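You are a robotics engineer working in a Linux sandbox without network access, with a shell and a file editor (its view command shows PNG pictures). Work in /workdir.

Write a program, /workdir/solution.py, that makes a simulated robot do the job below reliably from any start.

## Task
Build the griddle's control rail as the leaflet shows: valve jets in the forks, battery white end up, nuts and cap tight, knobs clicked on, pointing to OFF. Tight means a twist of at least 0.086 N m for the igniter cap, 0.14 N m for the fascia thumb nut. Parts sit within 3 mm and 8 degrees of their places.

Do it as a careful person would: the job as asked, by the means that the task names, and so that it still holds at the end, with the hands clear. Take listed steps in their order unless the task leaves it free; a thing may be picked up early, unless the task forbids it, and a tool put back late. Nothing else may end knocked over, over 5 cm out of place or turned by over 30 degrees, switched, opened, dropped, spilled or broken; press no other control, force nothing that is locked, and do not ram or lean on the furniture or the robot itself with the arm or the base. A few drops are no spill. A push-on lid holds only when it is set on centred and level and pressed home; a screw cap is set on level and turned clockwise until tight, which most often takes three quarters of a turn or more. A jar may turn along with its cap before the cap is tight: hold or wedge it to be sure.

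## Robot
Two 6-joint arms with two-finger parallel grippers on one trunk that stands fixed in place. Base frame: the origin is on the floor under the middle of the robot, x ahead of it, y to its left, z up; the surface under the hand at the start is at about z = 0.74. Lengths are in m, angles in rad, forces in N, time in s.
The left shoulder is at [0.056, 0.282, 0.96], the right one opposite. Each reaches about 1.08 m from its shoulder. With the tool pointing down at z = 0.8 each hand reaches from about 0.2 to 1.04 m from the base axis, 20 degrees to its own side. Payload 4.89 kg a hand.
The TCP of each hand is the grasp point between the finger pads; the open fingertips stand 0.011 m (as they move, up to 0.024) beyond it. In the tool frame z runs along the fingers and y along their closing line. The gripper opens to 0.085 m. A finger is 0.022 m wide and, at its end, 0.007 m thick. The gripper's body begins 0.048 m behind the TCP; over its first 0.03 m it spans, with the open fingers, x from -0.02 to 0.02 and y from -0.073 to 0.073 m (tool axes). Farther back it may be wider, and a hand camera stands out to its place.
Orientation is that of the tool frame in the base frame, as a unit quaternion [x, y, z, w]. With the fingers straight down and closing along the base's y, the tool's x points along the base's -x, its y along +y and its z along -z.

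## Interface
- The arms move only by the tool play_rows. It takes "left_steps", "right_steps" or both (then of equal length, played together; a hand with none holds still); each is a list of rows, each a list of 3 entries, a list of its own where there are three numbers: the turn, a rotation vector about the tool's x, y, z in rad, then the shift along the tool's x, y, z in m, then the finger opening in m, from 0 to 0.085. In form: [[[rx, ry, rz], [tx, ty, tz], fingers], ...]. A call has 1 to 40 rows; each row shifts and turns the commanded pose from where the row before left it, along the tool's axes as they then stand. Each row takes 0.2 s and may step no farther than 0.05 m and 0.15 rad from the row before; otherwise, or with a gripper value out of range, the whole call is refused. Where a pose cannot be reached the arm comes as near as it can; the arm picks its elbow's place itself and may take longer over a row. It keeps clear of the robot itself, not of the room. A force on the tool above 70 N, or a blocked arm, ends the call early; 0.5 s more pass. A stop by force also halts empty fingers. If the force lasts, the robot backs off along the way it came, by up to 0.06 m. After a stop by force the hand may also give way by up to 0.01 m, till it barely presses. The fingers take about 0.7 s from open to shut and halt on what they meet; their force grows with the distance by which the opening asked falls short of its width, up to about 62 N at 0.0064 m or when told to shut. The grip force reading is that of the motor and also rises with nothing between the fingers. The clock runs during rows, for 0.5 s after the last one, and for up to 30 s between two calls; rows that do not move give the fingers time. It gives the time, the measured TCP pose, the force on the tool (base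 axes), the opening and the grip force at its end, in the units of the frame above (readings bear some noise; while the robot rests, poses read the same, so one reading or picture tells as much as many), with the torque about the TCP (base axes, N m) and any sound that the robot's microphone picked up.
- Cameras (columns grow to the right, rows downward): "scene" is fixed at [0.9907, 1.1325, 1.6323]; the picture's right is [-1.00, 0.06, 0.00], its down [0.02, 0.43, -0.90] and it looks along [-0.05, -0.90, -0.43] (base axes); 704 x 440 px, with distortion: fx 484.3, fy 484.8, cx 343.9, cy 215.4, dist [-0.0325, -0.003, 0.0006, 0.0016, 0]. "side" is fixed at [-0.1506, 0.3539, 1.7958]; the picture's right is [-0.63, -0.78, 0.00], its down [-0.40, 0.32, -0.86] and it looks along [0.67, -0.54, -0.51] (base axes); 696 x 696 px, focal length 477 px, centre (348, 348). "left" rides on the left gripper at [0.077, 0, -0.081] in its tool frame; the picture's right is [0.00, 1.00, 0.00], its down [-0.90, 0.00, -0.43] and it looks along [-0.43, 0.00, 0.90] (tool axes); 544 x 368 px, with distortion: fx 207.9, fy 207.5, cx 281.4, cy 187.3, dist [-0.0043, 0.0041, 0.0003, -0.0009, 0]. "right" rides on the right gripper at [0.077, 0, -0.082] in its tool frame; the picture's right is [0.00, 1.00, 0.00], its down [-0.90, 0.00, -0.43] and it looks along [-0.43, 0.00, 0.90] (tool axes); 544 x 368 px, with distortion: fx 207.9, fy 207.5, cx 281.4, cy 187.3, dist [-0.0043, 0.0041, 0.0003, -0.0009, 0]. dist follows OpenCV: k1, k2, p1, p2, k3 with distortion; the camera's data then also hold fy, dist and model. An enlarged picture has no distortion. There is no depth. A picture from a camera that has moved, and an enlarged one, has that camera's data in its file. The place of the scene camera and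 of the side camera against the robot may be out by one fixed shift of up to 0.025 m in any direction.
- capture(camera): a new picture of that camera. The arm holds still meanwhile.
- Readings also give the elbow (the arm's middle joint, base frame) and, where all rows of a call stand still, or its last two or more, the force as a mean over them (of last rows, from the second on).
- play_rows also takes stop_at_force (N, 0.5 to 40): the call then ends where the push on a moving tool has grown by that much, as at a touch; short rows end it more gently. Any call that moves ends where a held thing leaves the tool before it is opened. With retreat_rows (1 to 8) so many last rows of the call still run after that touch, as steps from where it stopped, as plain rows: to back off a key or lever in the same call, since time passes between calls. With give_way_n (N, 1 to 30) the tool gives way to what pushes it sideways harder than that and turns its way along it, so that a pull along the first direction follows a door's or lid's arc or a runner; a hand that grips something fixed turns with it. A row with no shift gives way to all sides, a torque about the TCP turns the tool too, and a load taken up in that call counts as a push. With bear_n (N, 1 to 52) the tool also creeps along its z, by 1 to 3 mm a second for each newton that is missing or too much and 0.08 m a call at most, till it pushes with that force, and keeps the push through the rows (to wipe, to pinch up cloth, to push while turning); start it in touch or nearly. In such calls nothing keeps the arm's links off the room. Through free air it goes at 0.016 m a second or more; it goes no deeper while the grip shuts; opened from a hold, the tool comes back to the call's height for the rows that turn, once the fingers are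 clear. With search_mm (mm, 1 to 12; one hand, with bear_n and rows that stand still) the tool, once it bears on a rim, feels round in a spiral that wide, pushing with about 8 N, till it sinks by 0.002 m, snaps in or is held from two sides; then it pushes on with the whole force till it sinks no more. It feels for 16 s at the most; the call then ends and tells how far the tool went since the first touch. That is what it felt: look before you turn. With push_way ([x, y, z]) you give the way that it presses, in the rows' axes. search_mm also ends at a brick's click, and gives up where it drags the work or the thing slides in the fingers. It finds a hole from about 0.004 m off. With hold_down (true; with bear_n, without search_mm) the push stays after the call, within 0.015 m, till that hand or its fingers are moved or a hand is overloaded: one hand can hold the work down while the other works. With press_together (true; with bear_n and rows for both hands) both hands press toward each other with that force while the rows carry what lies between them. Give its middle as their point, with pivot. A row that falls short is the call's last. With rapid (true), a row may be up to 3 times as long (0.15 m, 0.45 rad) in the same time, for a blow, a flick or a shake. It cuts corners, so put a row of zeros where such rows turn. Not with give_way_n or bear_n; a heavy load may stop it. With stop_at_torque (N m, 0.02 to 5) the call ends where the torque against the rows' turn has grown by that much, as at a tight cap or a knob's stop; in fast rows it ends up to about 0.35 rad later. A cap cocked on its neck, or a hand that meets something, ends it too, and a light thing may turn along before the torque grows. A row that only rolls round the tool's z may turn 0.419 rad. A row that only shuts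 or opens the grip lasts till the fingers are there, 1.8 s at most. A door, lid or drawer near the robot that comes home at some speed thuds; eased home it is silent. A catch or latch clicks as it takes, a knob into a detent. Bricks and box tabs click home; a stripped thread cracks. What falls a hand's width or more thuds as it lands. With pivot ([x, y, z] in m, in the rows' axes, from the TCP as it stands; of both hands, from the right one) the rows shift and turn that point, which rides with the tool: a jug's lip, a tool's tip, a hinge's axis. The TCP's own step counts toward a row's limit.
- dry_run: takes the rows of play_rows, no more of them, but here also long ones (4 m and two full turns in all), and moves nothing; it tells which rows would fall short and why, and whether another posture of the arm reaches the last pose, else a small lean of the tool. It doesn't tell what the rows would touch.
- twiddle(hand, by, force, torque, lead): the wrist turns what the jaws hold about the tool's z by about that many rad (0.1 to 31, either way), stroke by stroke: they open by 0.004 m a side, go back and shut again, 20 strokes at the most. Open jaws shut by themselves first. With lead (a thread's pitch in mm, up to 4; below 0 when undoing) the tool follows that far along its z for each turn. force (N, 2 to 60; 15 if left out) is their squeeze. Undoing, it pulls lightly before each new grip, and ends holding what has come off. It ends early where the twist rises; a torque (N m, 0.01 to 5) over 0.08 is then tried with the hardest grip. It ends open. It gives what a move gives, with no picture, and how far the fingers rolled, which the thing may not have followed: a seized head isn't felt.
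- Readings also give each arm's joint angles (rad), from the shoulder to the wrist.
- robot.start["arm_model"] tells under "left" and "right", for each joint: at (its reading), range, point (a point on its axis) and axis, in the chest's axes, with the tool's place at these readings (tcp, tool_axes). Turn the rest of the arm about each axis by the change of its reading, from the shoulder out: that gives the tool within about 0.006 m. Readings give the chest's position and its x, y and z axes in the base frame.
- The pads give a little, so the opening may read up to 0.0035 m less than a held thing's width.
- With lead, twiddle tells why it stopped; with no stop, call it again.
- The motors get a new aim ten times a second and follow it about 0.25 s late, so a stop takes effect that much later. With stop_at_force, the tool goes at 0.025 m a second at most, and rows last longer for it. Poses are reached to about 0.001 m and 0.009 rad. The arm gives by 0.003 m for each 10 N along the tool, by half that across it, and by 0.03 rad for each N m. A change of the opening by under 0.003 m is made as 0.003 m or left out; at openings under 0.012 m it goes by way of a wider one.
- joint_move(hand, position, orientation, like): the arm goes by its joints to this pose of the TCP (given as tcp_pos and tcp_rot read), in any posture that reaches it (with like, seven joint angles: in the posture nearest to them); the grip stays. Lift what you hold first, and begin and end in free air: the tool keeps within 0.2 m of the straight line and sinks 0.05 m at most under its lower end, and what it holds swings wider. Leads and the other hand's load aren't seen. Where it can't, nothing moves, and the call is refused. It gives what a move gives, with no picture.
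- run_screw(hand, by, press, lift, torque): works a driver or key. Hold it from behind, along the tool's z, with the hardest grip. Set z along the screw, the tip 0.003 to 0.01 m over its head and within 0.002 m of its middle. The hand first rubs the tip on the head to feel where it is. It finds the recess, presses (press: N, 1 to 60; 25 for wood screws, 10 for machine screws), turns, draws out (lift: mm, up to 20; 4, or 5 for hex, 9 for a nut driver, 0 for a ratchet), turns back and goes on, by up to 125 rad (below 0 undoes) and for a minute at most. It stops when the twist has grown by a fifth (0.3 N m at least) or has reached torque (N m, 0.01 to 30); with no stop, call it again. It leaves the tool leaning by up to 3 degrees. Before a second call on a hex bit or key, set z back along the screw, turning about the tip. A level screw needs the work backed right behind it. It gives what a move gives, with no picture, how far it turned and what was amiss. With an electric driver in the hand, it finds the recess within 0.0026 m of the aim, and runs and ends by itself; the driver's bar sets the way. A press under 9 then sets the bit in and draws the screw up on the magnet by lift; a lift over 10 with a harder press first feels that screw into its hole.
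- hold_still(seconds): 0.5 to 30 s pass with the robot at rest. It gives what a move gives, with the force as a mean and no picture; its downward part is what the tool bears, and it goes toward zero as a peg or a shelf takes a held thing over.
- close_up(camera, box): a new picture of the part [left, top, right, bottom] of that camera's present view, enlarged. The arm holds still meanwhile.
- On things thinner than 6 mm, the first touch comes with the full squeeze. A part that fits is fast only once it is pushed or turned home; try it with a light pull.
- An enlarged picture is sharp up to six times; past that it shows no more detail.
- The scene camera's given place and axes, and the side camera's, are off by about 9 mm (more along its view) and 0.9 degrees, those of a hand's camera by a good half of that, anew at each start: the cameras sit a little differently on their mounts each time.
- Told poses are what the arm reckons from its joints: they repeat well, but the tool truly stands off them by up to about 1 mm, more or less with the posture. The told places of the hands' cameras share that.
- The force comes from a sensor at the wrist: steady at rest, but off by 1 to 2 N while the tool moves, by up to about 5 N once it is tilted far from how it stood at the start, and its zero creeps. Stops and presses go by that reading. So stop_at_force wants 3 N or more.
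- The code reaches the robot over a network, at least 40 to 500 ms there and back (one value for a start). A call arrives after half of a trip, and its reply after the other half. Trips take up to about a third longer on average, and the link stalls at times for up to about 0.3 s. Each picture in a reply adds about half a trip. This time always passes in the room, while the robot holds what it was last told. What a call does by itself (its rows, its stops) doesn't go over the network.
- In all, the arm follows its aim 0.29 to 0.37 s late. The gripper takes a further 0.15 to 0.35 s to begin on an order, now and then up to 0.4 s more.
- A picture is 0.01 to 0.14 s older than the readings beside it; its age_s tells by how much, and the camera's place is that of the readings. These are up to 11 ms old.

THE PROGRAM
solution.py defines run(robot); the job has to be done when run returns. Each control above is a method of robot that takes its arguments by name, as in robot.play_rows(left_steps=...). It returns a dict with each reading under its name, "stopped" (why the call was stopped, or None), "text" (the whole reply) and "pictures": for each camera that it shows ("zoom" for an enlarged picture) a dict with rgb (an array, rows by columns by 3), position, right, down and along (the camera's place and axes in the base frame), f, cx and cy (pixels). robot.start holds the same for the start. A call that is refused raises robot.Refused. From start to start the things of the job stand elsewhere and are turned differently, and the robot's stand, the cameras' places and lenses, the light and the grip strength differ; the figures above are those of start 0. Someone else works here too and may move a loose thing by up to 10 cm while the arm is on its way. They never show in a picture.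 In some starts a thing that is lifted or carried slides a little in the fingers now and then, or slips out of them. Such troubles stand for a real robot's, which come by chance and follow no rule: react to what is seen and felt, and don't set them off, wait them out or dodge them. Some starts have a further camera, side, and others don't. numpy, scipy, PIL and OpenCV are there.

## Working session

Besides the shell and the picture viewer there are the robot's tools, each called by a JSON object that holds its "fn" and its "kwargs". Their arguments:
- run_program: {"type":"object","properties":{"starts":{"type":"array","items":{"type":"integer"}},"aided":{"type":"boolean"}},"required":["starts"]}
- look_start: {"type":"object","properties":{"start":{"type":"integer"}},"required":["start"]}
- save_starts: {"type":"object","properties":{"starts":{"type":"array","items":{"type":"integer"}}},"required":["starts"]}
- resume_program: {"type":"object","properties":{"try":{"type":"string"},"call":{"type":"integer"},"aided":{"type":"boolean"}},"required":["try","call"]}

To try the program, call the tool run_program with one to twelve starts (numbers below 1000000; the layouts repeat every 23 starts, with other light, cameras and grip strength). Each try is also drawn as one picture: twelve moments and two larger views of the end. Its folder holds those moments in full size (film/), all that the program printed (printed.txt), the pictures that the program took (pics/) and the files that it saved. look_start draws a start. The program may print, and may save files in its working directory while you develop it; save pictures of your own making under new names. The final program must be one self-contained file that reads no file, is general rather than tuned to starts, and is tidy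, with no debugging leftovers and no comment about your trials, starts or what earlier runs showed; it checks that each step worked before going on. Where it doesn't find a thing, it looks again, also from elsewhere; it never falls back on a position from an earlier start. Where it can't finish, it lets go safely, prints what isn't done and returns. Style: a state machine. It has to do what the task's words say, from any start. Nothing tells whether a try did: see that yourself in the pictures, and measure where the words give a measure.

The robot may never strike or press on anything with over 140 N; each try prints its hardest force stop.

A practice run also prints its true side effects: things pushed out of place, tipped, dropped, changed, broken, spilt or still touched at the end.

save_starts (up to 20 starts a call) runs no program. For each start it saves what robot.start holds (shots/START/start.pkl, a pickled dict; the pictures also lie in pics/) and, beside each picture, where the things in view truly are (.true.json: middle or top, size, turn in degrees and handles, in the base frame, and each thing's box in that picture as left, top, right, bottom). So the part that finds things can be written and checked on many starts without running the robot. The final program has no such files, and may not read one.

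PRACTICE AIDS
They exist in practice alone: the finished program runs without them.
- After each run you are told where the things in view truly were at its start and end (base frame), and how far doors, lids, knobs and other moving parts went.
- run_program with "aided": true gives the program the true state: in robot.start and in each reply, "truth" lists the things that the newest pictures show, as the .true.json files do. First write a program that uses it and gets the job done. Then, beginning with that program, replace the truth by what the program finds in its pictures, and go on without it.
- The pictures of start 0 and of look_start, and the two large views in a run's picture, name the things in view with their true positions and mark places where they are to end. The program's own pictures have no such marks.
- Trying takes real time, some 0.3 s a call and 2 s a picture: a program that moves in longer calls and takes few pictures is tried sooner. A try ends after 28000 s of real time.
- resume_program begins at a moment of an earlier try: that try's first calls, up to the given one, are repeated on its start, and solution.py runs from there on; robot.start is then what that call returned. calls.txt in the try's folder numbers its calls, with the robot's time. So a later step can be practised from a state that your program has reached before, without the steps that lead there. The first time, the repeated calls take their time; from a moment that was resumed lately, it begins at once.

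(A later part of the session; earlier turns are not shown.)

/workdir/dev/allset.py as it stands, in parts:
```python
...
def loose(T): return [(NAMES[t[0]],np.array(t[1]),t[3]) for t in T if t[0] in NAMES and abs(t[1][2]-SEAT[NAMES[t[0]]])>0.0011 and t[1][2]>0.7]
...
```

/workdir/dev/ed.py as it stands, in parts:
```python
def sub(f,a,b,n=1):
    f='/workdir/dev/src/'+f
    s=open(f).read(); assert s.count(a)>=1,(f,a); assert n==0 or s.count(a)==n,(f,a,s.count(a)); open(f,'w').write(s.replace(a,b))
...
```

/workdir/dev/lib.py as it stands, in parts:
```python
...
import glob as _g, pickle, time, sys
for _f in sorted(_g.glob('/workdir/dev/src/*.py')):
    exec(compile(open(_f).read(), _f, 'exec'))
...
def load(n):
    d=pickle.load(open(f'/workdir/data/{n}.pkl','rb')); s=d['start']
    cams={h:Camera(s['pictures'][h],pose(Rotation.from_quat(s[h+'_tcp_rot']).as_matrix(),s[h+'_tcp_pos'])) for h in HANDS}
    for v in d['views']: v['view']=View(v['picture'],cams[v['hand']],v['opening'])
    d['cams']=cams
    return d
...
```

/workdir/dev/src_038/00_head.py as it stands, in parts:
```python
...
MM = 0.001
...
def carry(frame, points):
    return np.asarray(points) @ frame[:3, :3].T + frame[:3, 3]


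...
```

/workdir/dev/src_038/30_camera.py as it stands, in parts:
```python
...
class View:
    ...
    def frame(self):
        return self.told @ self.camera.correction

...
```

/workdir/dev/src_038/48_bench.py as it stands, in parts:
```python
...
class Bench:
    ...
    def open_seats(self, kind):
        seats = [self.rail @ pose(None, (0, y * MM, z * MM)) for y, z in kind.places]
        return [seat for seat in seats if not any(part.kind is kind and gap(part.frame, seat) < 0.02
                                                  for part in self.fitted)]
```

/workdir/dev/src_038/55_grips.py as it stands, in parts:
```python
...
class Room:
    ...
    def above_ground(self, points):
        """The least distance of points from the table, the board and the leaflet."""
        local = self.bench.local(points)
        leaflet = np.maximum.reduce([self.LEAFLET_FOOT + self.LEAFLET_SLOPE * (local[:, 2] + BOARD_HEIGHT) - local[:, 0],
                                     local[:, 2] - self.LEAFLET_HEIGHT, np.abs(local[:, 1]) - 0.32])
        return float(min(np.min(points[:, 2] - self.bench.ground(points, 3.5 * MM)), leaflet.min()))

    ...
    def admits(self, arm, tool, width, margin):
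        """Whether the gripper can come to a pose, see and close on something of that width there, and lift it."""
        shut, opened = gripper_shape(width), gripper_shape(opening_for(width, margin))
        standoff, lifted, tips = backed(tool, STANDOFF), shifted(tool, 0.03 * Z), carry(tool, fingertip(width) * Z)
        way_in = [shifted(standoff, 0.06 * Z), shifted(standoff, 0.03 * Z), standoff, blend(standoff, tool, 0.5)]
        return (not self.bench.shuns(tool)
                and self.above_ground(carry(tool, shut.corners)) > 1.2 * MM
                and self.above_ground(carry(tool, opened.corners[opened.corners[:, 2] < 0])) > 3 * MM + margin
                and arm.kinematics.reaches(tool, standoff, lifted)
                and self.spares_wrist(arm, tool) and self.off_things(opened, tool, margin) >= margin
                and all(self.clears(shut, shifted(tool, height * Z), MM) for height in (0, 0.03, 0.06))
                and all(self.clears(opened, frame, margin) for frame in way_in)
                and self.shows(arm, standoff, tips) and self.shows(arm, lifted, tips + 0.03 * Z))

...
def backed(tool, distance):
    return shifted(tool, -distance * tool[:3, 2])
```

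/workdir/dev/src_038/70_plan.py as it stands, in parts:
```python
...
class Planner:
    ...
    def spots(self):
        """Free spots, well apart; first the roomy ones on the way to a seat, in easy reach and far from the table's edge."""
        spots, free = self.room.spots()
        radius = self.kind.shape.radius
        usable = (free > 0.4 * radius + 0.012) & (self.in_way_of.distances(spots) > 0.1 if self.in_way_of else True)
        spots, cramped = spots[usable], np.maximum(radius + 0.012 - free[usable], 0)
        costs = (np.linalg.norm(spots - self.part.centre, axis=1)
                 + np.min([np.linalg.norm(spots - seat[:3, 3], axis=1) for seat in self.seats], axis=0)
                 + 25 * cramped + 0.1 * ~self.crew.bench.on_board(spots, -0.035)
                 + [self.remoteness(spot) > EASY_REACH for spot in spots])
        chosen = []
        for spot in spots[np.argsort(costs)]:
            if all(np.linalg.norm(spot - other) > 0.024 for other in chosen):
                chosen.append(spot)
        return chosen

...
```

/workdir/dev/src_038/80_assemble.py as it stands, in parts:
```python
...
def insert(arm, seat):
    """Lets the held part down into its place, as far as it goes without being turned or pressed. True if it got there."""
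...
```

```bash
cd /workdir/dev; python3 - <<'E'
import sys; sys.path.insert(0,'/workdir/dev')
from ed import sub
sub('55_grips.py',"""                and self.above_ground(carry(tool, shut.corners)) > 1.2 * MM
""","""                and all(self.above_ground(carry(backed(tool, distance * MM), shut.corners)) > 1.2 * MM
                        for distance in (0, 4, 8, 14))
""")
sub('70_plan.py',"np.maximum(radius + 0.012 - free[usable], 0)","np.maximum(radius + 0.02 - free[usable], 0)")
E
cat > _c.py <<'E'
from lib import *
import glob,os,sys,types
old={}
for f in sorted(glob.glob('/workdir/dev/src_038/*.py')): exec(compile(open(f).read(),f,'exec'),old)
old['trace']=lambda *a:None
def plans(ns,run):
    d=pickle.load(open(f'/workdir/runs/{run}/state1.pk','rb')); st=pickle.load(open(f'/workdir/runs/{run}/start.pk','rb'))
    class R: start=st
    crew=ns['Crew'](R); b=crew.bench=ns['Bench'].__new__(ns['Bench']); b.board,b.rail,b.table_span=d['board'],d['rail'],d['span']; b.shunned=[]
    K=ns['KINDS']; b.loose=[ns['Part'](K[n],f) for n,f in d['loose']]; b.fitted=[ns['Part'](K[n],f) for n,f in d['fitted']]
    out=[]; t=time.time()
    for _ in range(30):
        kinds=[k for k in K.values() if b.open_seats(k)]
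        if not kinds: break
        try: m=ns['plan_step'](crew,kinds[0])
        except Exception as e: out.append('FAIL '+str(e)); break
        if isinstance(m,ns['Haul']): m.part.frame=m.target; out.append('haul'); continue
        b.loose.remove(m.part)
        if m.final: b.fitted.append(ns['Part'](m.part.kind,m.target)); out.append(m.part.kind.name[0]+('' if m.margin>0.003 else f'({m.margin*1000:.1f})'))
        else: b.loose.append(ns['Part'](m.part.kind,ns['righted'](m.part.kind.shape,m.target))); out.append(f"[{m.part.kind.name} {m.margin*1000:.1f} {np.degrees(ns['lean_of'](m.part.frame@m.grip.tool)):.0f}° {m.target[0,3]:.3f},{m.target[1,3]:.3f}]")
    return ' '.join(out)+f' {time.time()-t:.0f}s'
seen=set()
for p in sorted(glob.glob('/workdir/runs/0[23]*/state1.pk'),reverse=True):
    run=p.split('/')[-2]; n=int(run.split('start')[1])%23
    if n in seen or not os.path.exists(f'/workdir/runs/{run}/start.pk'): continue
    seen.add(n); print(n,run); print('  old',plans(old,run)); print('  new',plans(globals(),run),flush=True)
E
sleep 560; cat /tmp/g0.txt /tmp/g1.txt | wc -l; grep BAD /tmp/g?.txt
```

```text
39
```

```bash
sleep 500; cat /tmp/g0.txt /tmp/g1.txt | wc -l; grep BAD /tmp/g?.txt; pgrep -f _a.py
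```

```text
60
```

```bash
cd /workdir/dev; tail -n 3 /tmp/g0.txt /tmp/g1.txt; cat /tmp/g?.txt | awk '{print $4,$5}' | sort | head -3; timeout 570 python3 _c.py
```

```text
==> /tmp/g0.txt <==
038_start141 r mea 0.76 0.70 z752.0 b[0.6 0.9] 14s | l mea 0.74 0.68 z753.6 b[0.4 2.1] 14s
038_start145 r mea 0.73 0.68 z751.7 b[ 0.3 -2.5] 15s | l mea 0.75 0.69 z753.6 b[0.6 2.7] 12s
038_start152 r mea 0.73 0.69 z752.9 b[ 0.6 -4.5] 14s | l mea 0.71 0.66 z753.5 b[0.6 1.6] 13s

==> /tmp/g1.txt <==
038_start143 r mea 0.70 0.66 z751.8 b[-0.3 -3.8] 14s | l mea 0.74 0.64 z753.7 b[0.5 1.6] 14s
038_start150 r mea 0.75 0.71 z751.6 b[ 0.1 -3.7] 14s | l mea 0.74 0.65 z753.0 b[0.5 0.7] 13s
038_start160 r mea 0.74 0.69 z752.2 b[ 0.1 -3.5] 13s | l mea 0.73 0.71 z752.7 b[-0.   2.1] 14s
0.69 0.61
0.69 0.63
0.69 0.63
22 038_start160
  old v v [valve 4.0 0° 0.764,-0.012] [valve 4.0 0° 0.763,-0.090] v v haul f n [nut 4.0 30° 0.745,0.097] n b [cap 4.0 45° 0.732,-0.053] [cap 4.0 47° 0.745,-0.040] c k k [knob 4.0 20° 0.745,-0.139] k [knob 4.0 11° 0.770,-0.115] k 42s
  new v v [valve 4.0 0° 0.764,-0.012] [valve 4.0 0° 0.763,-0.090] v v haul f n [nut 4.0 30° 0.745,0.110] n b [cap 4.0 45° 0.744,-0.028] [cap 4.0 47° 0.757,-0.015] c k k [knob 4.0 20° 0.745,-0.139] k [knob 4.0 11° 0.770,-0.115] k 42s
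14 038_start152
  old v v [valve 4.0 0° 0.691,0.236] v v haul f n [nut 2.5 30° 0.688,-0.023] [nut 4.0 30° 0.697,-0.042] n b [cap 4.0 45° 0.684,-0.017] c k k k [knob 4.0 36° 0.707,-0.174] k 17s
  new v v [valve 4.0 0° 0.716,0.036] v v haul f n [nut 2.5 15° 0.709,-0.037] [nut 4.0 61° 0.721,-0.042] n b [cap 4.0 45° 0.696,-0.017] c k k k [knob 4.0 36° 0.707,-0.174] k 23s
12 038_start150
  old v v v v(2.5) haul f n [nut 4.0 9° 0.682,0.008] n [battery 4.0 45° 0.694,-0.055] b [cap 4.0 45° 0.682,0.008] [cap 4.0 45° 0.694,0.020] c k k k [knob 4.0 0° 0.718,-0.042] k 8s
  new v v v v(2.5) haul f n [nut 4.0 9° 0.682,0.008] n [battery 4.0 45° 0.694,-0.055] b [cap 4.0 45° 0.694,0.008] [cap 4.0 45° 0.707,0.020] c k k k [knob 4.0 0° 0.718,-0.042] k 8s
7 038_start145
  old v v v [valve 4.0 0° 0.715,-0.110] v f n [nut 4.0 7° 0.683,-0.164] n b c k k k k 2s
  new v v v [valve 4.0 0° 0.702,-0.123] v f n [nut 4.0 7° 0.683,-0.164] n b c k k k k 2s
5 038_start143
  old v v v v f n [nut 4.0 30° 0.685,-0.040] n b c k k k [knob 4.0 15° 0.711,-0.178] k 2s
  new v v v v f n [nut 4.0 30° 0.685,-0.040] n b c k k k [knob 4.0 15° 0.711,-0.178] k 2s
3 038_start141
  old [valve 4.0 0° 0.715,-0.012] v v v [valve 1.2 17° 0.702,0.207] v haul f n [nut 4.0 15° 0.684,-0.040] n b [cap 4.0 45° 0.683,-0.090] [cap 4.0 45° 0.708,-0.065] c k k k k 10s
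  new [valve 4.0 0° 0.703,-0.024] v v v [valve 1.2 17° 0.712,-0.022] v haul f n [nut 4.0 15° 0.684,-0.040] n b [cap 4.0 45° 0.696,-0.090] [cap 4.0 45° 0.708,-0.065] c k k k k 11s
2 038_start117
  old v v v [valve 4.0 0° 0.715,-0.161] v f n n b c k k k k 2s
  new v v v [valve 4.0 0° 0.715,-0.161] v f n n b c k k k k 1s
20 037_start135
  old v v [valve 4.0 0° 0.764,-0.014] [valve 4.0 0° 0.763,-0.093] v v haul haul f n n b c k k [knob 4.0 0° 0.769,-0.080] [knob 4.0 15° 0.770,-0.018] k k 10s
  new v v [valve 4.0 0° 0.764,-0.014] [valve 4.0 0° 0.763,-0.093] v v haul haul f n n b c k k [knob 4.0 0° 0.769,-0.080] [knob 4.0 15° 0.770,-0.018] k k 10s
19 037_start134
  old v v [valve 4.0 0° 0.738,0.060] [valve 4.0 15° 0.739,-0.006] v v haul f n n b c k k k k 5s
  new v v [valve 4.0 0° 0.738,0.060] [valve 4.0 15° 0.763,-0.165] v v haul f n n b c k k k k 5s
17 037_start132
  old v v v v f [nut 4.0 1° 0.707,-0.151] n n b [cap 4.0 45° 0.682,-0.151] c k k k [knob 4.0 37° 0.725,-0.490] k 4s
  new v v v v f [nut 4.0 1° 0.707,-0.151] n n b [cap 4.0 45° 0.695,-0.151] c k k k [knob 4.0 37° 0.725,-0.490] k 5s
15 037_start130
  old v [valve 4.0 15° 0.746,0.142] v [valve 4.0 0° 0.764,-0.090] v v haul f n n [battery 4.0 47° 0.758,-0.077] b c k k [knob 4.0 0° 0.770,-0.115] [knob 4.0 0° 0.732,-0.152] k k 5s
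  new v [valve 4.0 15° 0.774,-0.084] v [valve 4.0 0° 0.751,-0.177] v v haul f n n [battery 4.0 47° 0.758,-0.077] b c k k [knob 4.0 0° 0.770,-0.115] [knob 4.0 0° 0.770,-0.052] k k 5s
10 037_start125
  old v v v v f n n b c k k k k 1s
  new v v v v f n n b c k k k k 1s
6 037_start121
  old v(2.5) v [valve 4.0 15° 0.718,-0.196] v v haul f n n b c k k k k 4s
  new v(2.5) v [valve 4.0 15° 0.718,-0.196] v v haul f n n b c k k k k 5s
4 037_start119
  old v v v(1.2) [valve 4.0 0° 0.714,-0.112] v haul f n(2.5) n b c k k k k 5s
  new v v v(1.2) [valve 4.0 0° 0.714,-0.112] v haul f n(2.5) n b c k k k k 5s
1 037_start116
  old v v v [valve 4.0 0° 0.762,-0.016] v haul f n n b c k k [knob 4.0 0° 0.780,-0.079] [knob 4.0 0° 0.730,-0.154] k k 6s
  new v v v [valve 4.0 0° 0.762,-0.016] v haul f n n b c k k [knob 4.0 0° 0.768,-0.116] [knob 4.0 0° 0.768,-0.054] k k 6s
0 037_start115
  old v v [valve 4.0 0° 0.716,-0.060] [valve 4.0 0° 0.712,-0.153] v v f [nut 4.0 0° 0.682,-0.216] n n b c k k k k 3s
  new v v [valve 4.0 0° 0.716,-0.060] [valve 4.0 0° 0.700,-0.153] v v f [nut 4.0 0° 0.707,-0.228] n n b c k k k k 3s
21 033_start113
  old v v [valve 4.0 0° 0.764,-0.114] [valve 4.0 3° 0.739,0.023] v v haul f n [nut 4.0 0° 0.771,-0.114] n [battery 4.0 45° 0.746,-0.139] b c k k k [knob 4.0 0° 0.770,-0.114] k 4s
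  new v v [valve 4.0 0° 0.764,-0.114] [valve 4.0 3° 0.739,0.023] v v haul f n [nut 4.0 0° 0.771,-0.114] n [battery 4.0 45° 0.746,-0.139] b c k k k [knob 4.0 0° 0.770,-0.114] k 4s
18 033_start110
  old v v [valve 4.0 0° 0.738,0.061] [valve 4.0 0° 0.776,-0.001] v v haul f n [nut 4.0 0° 0.732,-0.151] n b c k k k [knob 4.0 13° 0.744,-0.139] k 5s
  new v v [valve 4.0 0° 0.738,0.061] [valve 4.0 0° 0.776,-0.001] v v haul f n [nut 4.0 0° 0.782,-0.064] n b c k k k [knob 4.0 13° 0.744,-0.139] k 4s
16 033_start108
  old v v v [valve 4.0 45° 0.695,0.153] v haul f n FAIL no loose nut is known 7s
  new v v v [valve 4.0 45° 0.704,-0.184] v haul f n FAIL no loose nut is known 6s
13 033_start105
  old v v [valve 4.0 15° 0.752,0.184] v(2.5) [valve 4.0 0° 0.777,-0.016] v haul f n n b c k k [knob 4.0 0° 0.770,-0.116] [knob 4.0 0° 0.782,-0.066] k k 5s
  new v v [valve 4.0 15° 0.774,-0.022] v(2.5) v haul f n n b c k k [knob 4.0 0° 0.770,-0.116] [knob 4.0 0° 0.770,-0.054] k k 6s
11 033_start103
  old v v v [valve 4.0 0° 0.714,-0.063] v haul f n n [battery 4.0 46° 0.720,-0.041] b c k k k k 4s
  new v v v [valve 4.0 0° 0.702,-0.075] v haul f n n [battery 4.0 46° 0.708,-0.054] b c k k k k 4s
9 033_start101
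  old v v [valve 4.0 0° 0.740,0.114] [valve 4.0 15° 0.739,0.048] v v haul f n [nut 4.0 0° 0.771,-0.114] n b c k k k [knob 4.0 14° 0.770,-0.114] k 4s
  new v v [valve 4.0 0° 0.740,0.114] [valve 4.0 15° 0.764,-0.189] v v haul f n [nut 4.0 0° 0.783,-0.089] n b c k k k [knob 4.0 14° 0.770,-0.114] k 4s
8 033_start100
  old v v(2.5) [valve 4.0 0° 0.714,-0.161] v v f n n b [cap 4.0 45° 0.682,-0.264] [cap 4.0 45° 0.695,-0.240] c k k k k 2s
  new v v(2.5) [valve 4.0 0° 0.714,-0.161] v v f n n b [cap 4.0 45° 0.695,-0.252] [cap 4.0 45° 0.707,-0.227] c k k k k 2s
```

```bash
cd /workdir/dev; cat src/10_kin.py src/15_materials.py src/20_shapes.py; ./build.sh; python3 -m pyflakes ../solution.py 2>&1 | head; awk 'length>120' ../solution.py | wc -l; awk 'length>124 {print FILENAME": "FNR": "length}' ../solution.py | head -20
```

```text
# --------------------------------------------------------------------------
# Kinematics
# --------------------------------------------------------------------------

class Kinematics:
    """Closed-form joint angles of one arm, in the posture family it starts in."""

    JOINTS = [0, 1, 3, 4, 5, 6]
    MARGINS = np.array([0.1, 0.1, 0.17, 0.1, 0.1, 0.06])

    def __init__(self, start, hand):
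        model = start["arm_model"][hand]
        chest = pose(np.array(start["chest axes"]).T, start["chest position"])
        self.points = carry(chest, model["point"])[self.JOINTS]
        self.axes = np.array([unit(chest[:3, :3] @ model["axis"][j]) for j in self.JOINTS])
        self.zero = np.array(model["at"])[self.JOINTS]
        self.range = np.array(model["range"])[self.JOINTS]
        self.tool = chest[:3, :3] @ np.array(model["tool_axes"]).T
        self.base, self.normal, self.wrist_axis = self.points[0], self.axes[1], self.axes[4]
        self.ahead = unit(np.cross(self.normal, Z))
        tcp = carry(chest, model["tcp"])
        self.length = (tcp - self.points[4]) @ self.tool[:, 2]
        wrist = tcp - self.length * self.tool[:, 2]
        self.aside = (wrist - self.base) @ self.normal
        self.overhang = (wrist - self.points[3]) @ self.wrist_axis
        self.handedness = np.sign(np.cross(self.normal, self.tool[:, 2]) @ self.wrist_axis)
        self.upper = self._flat(self.points[2] - self.points[1])
        self.fore = self._flat(self.points[3] - self.points[2])

    def _flat(self, vector):
        return complex(vector @ self.ahead, vector[2])

    def _wrist(self, position, direction):
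        """All joints but the last, and the tool's axes with the last one at its reference."""
        reach = position - self.length * direction - self.base
        radius = np.hypot(reach[0], reach[1])
        if radius < 2 * abs(self.aside):
            return None
        pan = wrap(np.arctan2(reach[1], reach[0]) - np.arcsin(self.aside / radius)
                   - np.arctan2(self.ahead[1], self.ahead[0]))
        back = turn(Z, -pan)
        reach, direction = back @ reach, back @ direction
        axis = self.handedness * np.cross(self.normal, direction)
        if np.linalg.norm(axis) < 0.25:
            return None
        axis = unit(axis)
        span = self._flat(self.base + reach - self.overhang * axis - self.points[1])
        upper, fore = abs(self.upper), abs(self.fore)
        cosine = (abs(span) ** 2 - upper ** 2 - fore ** 2) / (2 * upper * fore)
        if abs(cosine) >= 1:
            return None
        bend = np.arccos(cosine)
        lift = np.angle(self.upper / span * (upper + fore * np.exp(-1j * bend)))
        elbow = bend - np.angle(self.upper / self.fore)
        pitch = angle_about(self.normal, self.wrist_axis, axis)
        pitched = turn(self.normal, pitch) @ self.tool
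        yaw = angle_about(axis, pitched[:, 2], direction)
        changes = [pan * self.axes[0, 2], lift, elbow,
                   (pitch - lift - elbow) * (self.axes[3] @ self.normal), yaw, 0.0]
        return self.zero + changes, back.T @ turn(axis, yaw) @ pitched

    def joints(self, tool):
        """The joint angles for a tool pose, or None where it is out of reach."""
        found = self._wrist(tool[:3, 3], tool[:3, 2])
        if found is None:
            return None
        angles, axes = found
        sense = np.sign(self.axes[5] @ self.tool[:, 2])
        angles[5] = wrap(angles[5] + sense * angle_about(tool[:3, 2], axes[:, 0], tool[:3, 0]))
        inside = (angles > self.range[:, 0] + self.MARGINS) & (angles < self.range[:, 1] - self.MARGINS)
        return angles if inside.all() else None

    def reaches(self, *tools):
        return all(self.joints(tool) is not None for tool in tools)

    def knuckles(self, tool):
        """The middles of the three wrist joints at a pose within reach."""
        normal = turn(self.axes[0], self._wrist(tool[:3, 3], tool[:3, 2])[0][0] - self.zero[0]) @ self.normal
        last = tool[:3, 3] - self.length * tool[:3, 2]
        middle = last - self.overhang * unit(self.handedness * np.cross(normal, tool[:3, 2]))
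        return np.array([last, middle, middle - self.aside * normal])

    def roll(self, tool):
        """The last joint's angle for a pose, which may lie a little out of reach."""
        _, axes = self.drawn_in(tool[:3, 3], tool[:3, 2])
        sense = np.sign(self.axes[5] @ self.tool[:, 2])
        return wrap(self.zero[5] + sense * angle_about(tool[:3, 2], axes[:, 0], tool[:3, 0]))

    def drawn_in(self, position, direction):
        """The nearest place toward the shoulder that the arm reaches, with the tool's reference axes."""
        inward = unit((self.base - position) * [1, 1, 0])
        for distance in np.arange(0, 0.4, 0.003):
            found = self._wrist(position + distance * inward, direction)
            if found is not None and found[0][2] > self.range[2, 0] + self.MARGINS[2]:
                return position + distance * inward, found[1]
        raise Setback("a pose on the way is out of reach")

    def rolled(self, position, direction, roll):
        """The reachable pose at or near a place, with the last joint at the given angle."""
        position, axes = self.drawn_in(position, direction)
        sense = np.sign(self.axes[5] @ self.tool[:, 2])
        return pose(turn(direction, sense * (roll - self.zero[5])) @ axes, position)


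# --------------------------------------------------------------------------
# Materials. A colour is (log red/green, log blue/green, log lightness) beside the grey of the board;
# each material has one or more shades, given as a colour and its spread.
# --------------------------------------------------------------------------

SHADES = {
    "mat": [((0, 0, -0.03), (0.025, 0.025, 0.17)), ((0.01, 0, -0.45), (0.03, 0.03, 0.22))],
    "wood": [((0.22, -0.27, -0.1), (0.045, 0.05, 0.2)), ((0.24, -0.27, -0.5), (0.045, 0.05, 0.22))],
    "brass": [((0.28, -0.6, -0.72), (0.06, 0.1, 0.27)), ((0.16, -0.5, -0.1), (0.07, 0.14, 0.27)),
              ((0.03, -0.12, 0.4), (0.035, 0.12, 0.12))],
    "black": [((0.03, -0.02, -1.35), (0.045, 0.04, 0.35))],
    "red": [((1.15, -0.07, -0.5), (0.2, 0.06, 0.3))],
    "brown": [((0.34, -0.16, -0.8), (0.05, 0.035, 0.22)), ((0.22, -0.09, -0.95), (0.05, 0.03, 0.35))],
    "green": [((-0.4, -0.35, -0.82), (0.16, 0.07, 0.22))],
    "white": [((0.05, -0.05, 0.28), (0.045, 0.045, 0.18))],
    "steel": [((0.02, 0, -0.12), (0.03, 0.03, 0.25)), ((0, 0.01, -0.6), (0.03, 0.03, 0.3))],
    "sage": [((-0.03, -0.18, 0.15), (0.04, 0.045, 0.2))],
    "beech": [((0.2, -0.28, 0.05), (0.06, 0.07, 0.25))],
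    "other": [((0.2, -0.2, -0.4), (0.5, 0.4, 0.7))],
}
MATERIALS = list(SHADES)
BLACK_LEVEL, BOARD_GREY = 24, 150


def colours_of(rgb):
    tones = np.log(rgb.astype(np.float32) + BLACK_LEVEL)
    return np.stack([tones[..., 0] - tones[..., 1], tones[..., 2] - tones[..., 1],
                     tones.mean(axis=-1) - np.log(BOARD_GREY + BLACK_LEVEL)], axis=-1).astype(np.float32)


def likeness(colours):
    """The log likelihood of each material, along a new first axis."""
    def density(middle, spread):
        distance = np.sum(((colours - np.float32(middle)) / np.float32(spread)) ** 2, axis=-1)
        return (1 + distance / 5) ** -4 / np.float32(np.prod(spread))
    return np.log([sum(density(*shade) for shade in shades) / len(shades) + 0.05 for shades in SHADES.values()])

# --------------------------------------------------------------------------
# Shapes: unions of convex solids, with points along their edges and on their faces
# --------------------------------------------------------------------------

def sphere_points(count):
    index = np.arange(count) + 0.5
    height, angle = 1 - 2 * index / count, np.pi * (1 + 5 ** 0.5) * index
    radius = np.sqrt(1 - height ** 2)
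    return np.column_stack([radius * np.cos(angle), radius * np.sin(angle), height])


def ball(centre, radius):
    return centre + radius * sphere_points(60)


def circle_points(count):
    angle = 2 * np.pi * (np.arange(count) + 0.5) / count
    return np.column_stack([np.cos(angle), np.sin(angle), np.zeros(count)])


def along_line(a, b, spacing):
    count = max(1, int(round(np.linalg.norm(b - a) / spacing)))
    return a + np.outer((np.arange(count) + 0.5) / count, b - a)


@dataclass
class Solid:
    corners: np.ndarray
    material: str
    outlined: bool = True
    bevelled: bool = False  # a box whose bevels are too narrow to count as faces


@dataclass
class Mark:
    """Lines on a surface: the rim of a bore or the border of a colour."""
    points: np.ndarray
    tangents: np.ndarray
    normals: np.ndarray


def lathe(material, *profile, at=(0, 0, 0), axis=Z, sides=24, outlined=True):
    """A round solid from (height, radius) pairs."""
    corners = np.vstack([radius * circle_points(sides) + height * Z for height, radius in profile])
    return Solid((corners @ swing(Z, axis).T + at) * MM, material, outlined)


def block(material, x, y, z, bevel=0.0, outlined=True):
    """A box from its three (low, high) spans."""
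    middle, half = np.mean([x, y, z], axis=1), np.ptp([x, y, z], axis=1) / 2
    signs = np.array(list(itertools.product((-1, 1), repeat=3)))
    halves = [half - bevel * (1 - axis) for axis in np.eye(3)] if bevel else [half]
    return Solid(np.vstack([middle + signs * h for h in halves]) * MM, material, outlined, bevel > 0)


def rim(radius, at, facing=Z):
    """A circle on a level face, or, where facing is None, a band round an upright wall."""
    outward = circle_points(max(16, int(3 * radius)))
    normals = outward if facing is None else np.tile(facing, (len(outward), 1))
    return Mark((radius * outward + at) * MM, np.cross(Z, outward), normals)


def stroke(a, b, facing=Z, spacing=1.5):
    a, b = np.array(a, float), np.array(b, float)
    points = along_line(a, b, spacing)
    return Mark(points * MM, np.tile(unit(b - a), (len(points), 1)), np.tile(facing, (len(points), 1)))


class Shape:
    SHRINK = 0.15 * MM

    def __init__(self, *pieces, spacing=1.5, most_per_edge=1000, hollow=None):
        self.pieces = pieces
        self.solids = [p for p in pieces if isinstance(p, Solid)]
        planes, edges, faces = [], [], []
        for solid in self.solids:
            hull = ConvexHull(solid.corners)
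            planes.append(np.unique(hull.equations.round(7), axis=0))
            faces += self._face_samples(solid, hull, spacing * MM)
            if solid.outlined:
                edges += self._edge_samples(hull, spacing * MM, most_per_edge)
        edges += [np.hstack([m.points, m.tangents, m.normals, m.normals, np.ones((len(m.points), 1))])
                  for m in pieces if isinstance(m, Mark)]
        self.planes = np.vstack(planes)
        self.firsts = np.cumsum([0] + [len(p) for p in planes[:-1]])
        self.corners = np.vstack([s.corners for s in self.solids])
        edges = np.vstack(edges + [np.empty((0, 13))])
        edges = edges[~(self.contains(edges[:, :3]) | (hollow.contains(edges[:, :3]) if hollow else False))]
        self.edge_points, self.tangents, self.sides_a, self.sides_b = np.split(edges[:, :12], 4, axis=1)
        self.creased = edges[:, 12] > 0
        faces = np.vstack(faces)
        faces = faces[~self.contains(faces[:, :3] + 0.3 * MM * faces[:, 3:6])]
        self.face_points, self.face_normals, self.face_materials = faces[:, :3], faces[:, 3:6], faces[:, 6].astype(int)
        self.centre = self.face_points.mean(axis=0)
        self.radius = np.linalg.norm(self.corners - self.centre, axis=1).max()
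        self._aspects = {}

    @staticmethod
    def _edge_samples(hull, spacing, most):
        samples = []
        for face, neighbours in enumerate(hull.neighbors):
            for corner, other in enumerate(neighbours):
                side_a, side_b = hull.equations[face, :3], hull.equations[other, :3]
                if other > face and side_a @ side_b < 0.99999:
                    a, b = hull.points[np.delete(hull.simplices[face], corner)]
                    points = along_line(a, b, max(spacing, np.linalg.norm(b - a) / most))
                    rest = np.concatenate([unit(b - a), side_a, side_b, [side_a @ side_b < 0.85]])
                    if np.linalg.norm(b - a) > 0.45 * spacing:
                        samples.append(np.hstack([points, np.tile(rest, (len(points), 1))]))
        return samples

    @staticmethod
    def _face_samples(solid, hull, spacing):
        triangles = hull.points[hull.simplices]
        areas = np.linalg.norm(np.cross(triangles[:, 1] - triangles[:, 0], triangles[:, 2] - triangles[:, 0]), axis=1)
        if solid.bevelled:
            areas *= np.abs(hull.equations[:, :3]).max(axis=1) > 0.99
        count = int(areas.sum() / 2 / spacing ** 2) + 1
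        index = np.arange(count)
        chosen = np.searchsorted(np.cumsum(areas) / areas.sum(), (index + 0.5) / count)
        root, share = np.sqrt(index * 0.7548777 % 1), index * 0.5698403 % 1
        weights = np.column_stack([1 - root, root * (1 - share), root * share])
        points = np.einsum("nk,nkd->nd", weights, triangles[chosen])
        return [np.column_stack([points, hull.equations[chosen, :3], np.full(count, MATERIALS.index(solid.material))])]

    def depths(self, points):
        """How far each point lies outside the nearest solid, by its planes; below zero inside."""
        heights = points @ self.planes[:, :3].T + self.planes[:, 3]
        return np.maximum.reduceat(heights, self.firsts, axis=1).min(axis=1) if len(points) else np.empty(0)

    def contains(self, points):
        return self.depths(points) < -self.SHRINK

    def hides(self, points, eye):
        """Whether the line from each point to the eye passes through the shape."""
        hidden = np.zeros(len(points), bool)
        rays = eye - points
        nearest = np.clip(np.sum((self.centre - points) * rays, axis=1) / np.sum(rays ** 2, axis=1), 0, 1)
        near = np.linalg.norm(points + nearest[:, None] * rays - self.centre, axis=1) < self.radius
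        if near.any():
            start = (points[near] @ self.planes[:, :3].T + self.planes[:, 3] + self.SHRINK).astype(np.float32)
            rate = (rays[near] @ self.planes[:, :3].T).astype(np.float32)
            rate[np.abs(rate) < 1e-9] = 1e-9
            crossing = -start / rate
            enter = np.maximum.reduceat(np.where(rate < 0, crossing, 0), self.firsts, axis=1)
            leave = np.minimum.reduceat(np.where(rate > 0, crossing, 1), self.firsts, axis=1)
            hidden[near] = (np.maximum(enter, 0) < np.minimum(leave, 1)).any(axis=1)
        return hidden

    def seen_edges(self, eye):
        """The edge samples that an eye, given in the shape's frame, sees, and which of them are outline."""
        rays = eye - self.edge_points
        front_a, front_b = np.sum(rays * self.sides_a, axis=1) > 0, np.sum(rays * self.sides_b, axis=1) > 0
        outline = front_a != front_b
        index = np.flatnonzero(outline | (self.creased & front_a))
        index = index[~self.hides(self.edge_points[index], eye)]
        return index, outline[index]

    def seen_faces(self, eye, most=400):
        """Face samples that an eye sees, as dense as they would lie in its picture."""
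        rays = eye - self.face_points
        facing = np.sum(rays * self.face_normals, axis=1) / np.linalg.norm(rays, axis=1)
        index = np.flatnonzero(facing > 0.15 + 0.85 * (np.arange(len(rays)) * 0.618034 % 1))
        index = index[::len(index) // most + 1]
        return index[~self.hides(self.face_points[index], eye)]

    def aspect(self, eye):
        """A thinned-out set of the edge and face samples seen from about that direction."""
        key = tuple(np.round(unit(eye - self.centre) * 7).astype(int))
        if key not in self._aspects:
            eye = self.centre + 0.19 * unit(np.array(key, float))
            edges, outline = self.seen_edges(eye)
            edges = np.concatenate([edges, edges[outline]])
            self._aspects[key] = edges[::len(edges) // 110 + 1], self.seen_faces(eye, 90)
        return self._aspects[key]

    def surround(self, frame, margin):
        """Points that enclose the shape at a pose, with a margin."""
        return np.vstack([carry(frame, self.corners) + margin * way for way in (X, Y, Z, -X, -Y, -Z)])

    def lowest(self, frame):
        return float(carry(frame, self.corners)[:, 2].min())
2840 solution.py
python3.13: No module named pyflakes
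25
../solution.py: 1175: 125
../solution.py: 1257: 127
../solution.py: 2062: 125
../solution.py: 2472: 127
../solution.py: 2551: 125
../solution.py: 2831: 127
```

```bash
cd /workdir/dev; cat > lint.py <<'E'
import ast,collections,sys
src=open('/workdir/solution.py').read(); tree=ast.parse(src)
loads=collections.Counter(); attrs=collections.Counter(); kws=collections.Counter()
for n in ast.walk(tree):
    if isinstance(n,ast.Name) and isinstance(n.ctx,ast.Load): loads[n.id]+=1
    if isinstance(n,ast.Attribute) and isinstance(n.ctx,ast.Load): attrs[n.attr]+=1
for n in tree.body:
    names=[]
    if isinstance(n,(ast.FunctionDef,ast.ClassDef)): names=[n.name]
    elif isinstance(n,ast.Assign): names=[x.id for t in n.targets for x in ast.walk(t) if isinstance(x,ast.Name)]
    elif isinstance(n,(ast.Import,ast.ImportFrom)): names=[a.asname or a.name for a in n.names]
    for x in names:
        if not loads[x]: print('unused global',x,n.lineno)
for c in ast.walk(tree):
    if isinstance(c,ast.ClassDef):
        for n in c.body:
            names=[n.name] if isinstance(n,ast.FunctionDef) else [x.id for x in ast.walk(n) if isinstance(x,ast.Name) and isinstance(x.ctx,ast.Store)] if isinstance(n,(ast.Assign,ast.AnnAssign)) else []
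            for x in names:
                if not attrs[x] and not loads[x] and not x.startswith('__'): print('unused member',c.name,x)
    if isinstance(c,ast.Attribute) and isinstance(c.ctx,ast.Store) and not attrs[c.attr]: print('unused attr',c.attr,c.lineno)
    if isinstance(c,ast.FunctionDef):
        l={n.id for n in ast.walk(c) if isinstance(n,ast.Name) and isinstance(n.ctx,ast.Load)}
        for n in ast.walk(c):
            if isinstance(n,ast.Name) and isinstance(n.ctx,ast.Store) and n.id not in l and n.id!='_': print('unused local',c.name,n.id,n.lineno)
        for a in c.args.args:
            if a.arg not in l and a.arg!='self': print('unused arg',c.name,a.arg)
# default parameters never passed
calls=collections.defaultdict(list)
for n in ast.walk(tree):
    if isinstance(n,ast.Call): calls[getattr(n.func,'id',None) or getattr(n.func,'attr',None)].append(n)
for c in ast.walk(tree):
    if isinstance(c,ast.FunctionDef) and c.name!='__init__':
        args=[a.arg for a in c.args.args if a.arg not in('self','cls')]
        for i,a in list(enumerate(args))[len(args)-len(c.args.defaults):] + [(99,a.arg) for a in c.args.kwonlyargs]:
            if calls[c.name] and not any(len(k.args)>i or any(isinstance(x,ast.Starred) for x in k.args) and i<99 or any(w.arg in(a,None) for w in k.keywords) for k in calls[c.name]): print('default never passed',c.name,a)
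import builtins
defined={n.id for n in ast.walk(tree) if isinstance(n,ast.Name) and isinstance(n.ctx,ast.Store)}|{n.name for n in ast.walk(tree) if isinstance(n,(ast.FunctionDef,ast.ClassDef,ast.ExceptHandler))}|{a.arg for a in ast.walk(tree) if isinstance(a,ast.arg)}|{a.asname or a.name for a in ast.walk(tree) if isinstance(a,ast.alias)}|set(dir(builtins))
print('undefined',[x for x in loads if x not in defined])
L=src.splitlines()
for i,l in enumerate(L,1):
    if len(l)>120: print(i,len(l),l)
    if i>3 and not (L[i-1]+L[i-2]+L[i-3]).strip(): print('3 blanks',i)
    if l.startswith('# ---') and L[i].startswith('# ') and not L[i].startswith('# ---') and (L[i-2].strip() or L[i-3].strip()): print('header spacing',i)
E
python3 lint.py
```

```text
unused global field 9
unused arg click_home seat
unused attr pieces 313
default never passed wrap period
default never passed stroke facing
default never passed stroke spacing
default never passed identify span
default never passed lower force
undefined []
header spacing 241
header spacing 424
header spacing 987
1080 122         """Makes up for missing parts with the likeliest of some doubtful ones; a failed grip there counts against one."""
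1085 123             if self.missing(part.kind) and all(np.linalg.norm(part.centre - other.centre) > 0.012 for other in self.loose):
header spacing 1093
1125 124         grounds = (("mat", bench.on_board(places, 6 * MM)), ("wood", ~bench.on_board(places, -5 * MM)), ("white", on_plate))
1126 121         self.ground = np.max([np.where(there, self.alike[MATERIALS.index(name)], -3) for name, there in grounds], axis=0)
1175 125         return max(self.match(NUT, pose(rotation, centre - rotation @ NUT.centre), 6).max() for rotation in rotations) - 0.05
1257 127         if len(chosen) < (3 if rank < 40 else 2) and all(np.trace(frame[:3, :3].T @ other[:3, :3]) < 2.85 for other in chosen):
header spacing 1431
1532 121         leaflet = np.maximum.reduce([self.LEAFLET_FOOT + self.LEAFLET_SLOPE * (local[:, 2] + BOARD_HEIGHT) - local[:, 0],
1542 121         local = local[np.all((local > shape.corners.min(axis=0) - enough) & (local < shape.corners.max(axis=0) + enough),
1552 122         return self.above_ground(carry(frame, shape.corners)) > margin and self.off_things(shape, frame, margin) >= margin
1592 122         """Places on the table or the board, no farther off than the rail, and how far round each it is free and level."""
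header spacing 1609
1659 121             rows.append([turn_between(self.aim, target).round(7).tolist(), shift.round(7).tolist(), float(self.opening)])
1839 121         """Measures a hand's camera against its end of the rail. Returns where that hand finds the board and that end."""
header spacing 1943
2055 122                 if (all(abs(wrap(yaw - other)) > 1.4 for other in taken) and self.room.holds(self.kind.shape, frames[yaw])
2062 125         """Free spots, well apart; first the roomy ones on the way to a seat, in easy reach and far from the table's edge."""
2141 121     bench.loose = [other for other in bench.loose if all(part.distances(other.centre[None])[0] > 0.04 for part in parts)]
header spacing 2144
2186 123     """Looks at the part once more from just above it, takes it and lifts it. The grip is shunned unless all that works."""
2228 122     """One picture tells little along its line of sight. A small offset is taken as it is, a large one as a slide down."""
header spacing 2291
2333 121     holds = (at_end(pose(turn(X, -end * outward) @ turn(Y, -facing * forward) @ turn(Z, azimuth * np.pi / 2) @ TOOL_DOWN,
header spacing 2434
2472 127         motion = displacement(lifted, pose(None, seat[:3, 3]), [view], slack(1e-4, 1e-4, 0.001, 1e-5), (1.3, 0.8, 0.6), others)
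2498 123     """Whether the held part is as low as that over its seat. One that seems too high may only have slid in the fingers."""
2537 122     """Lets the held part down into its place, as far as it goes without being turned or pressed. True if it got there."""
2551 125     """Lets go of a nut or the cap at that height over its seat and sets the fingers evenly round it, however it has slid."""
2585 122         stopped = arm.twiddle(by=2 * np.pi * np.clip(height / pitch + 1, 1.5, 3), force=15, torque=tight, lead=pitch / MM)
2621 121     frames = [respun(shape, fit(shape, shifted(seat, height * Z), views, slack(0.02, 0.05, 0.002, 0.002), others=others),
2831 127         for step in (self.free_hands, *(functools.partial(action, arm) for action in (leave, self.crew.park) for arm in arms)):
```

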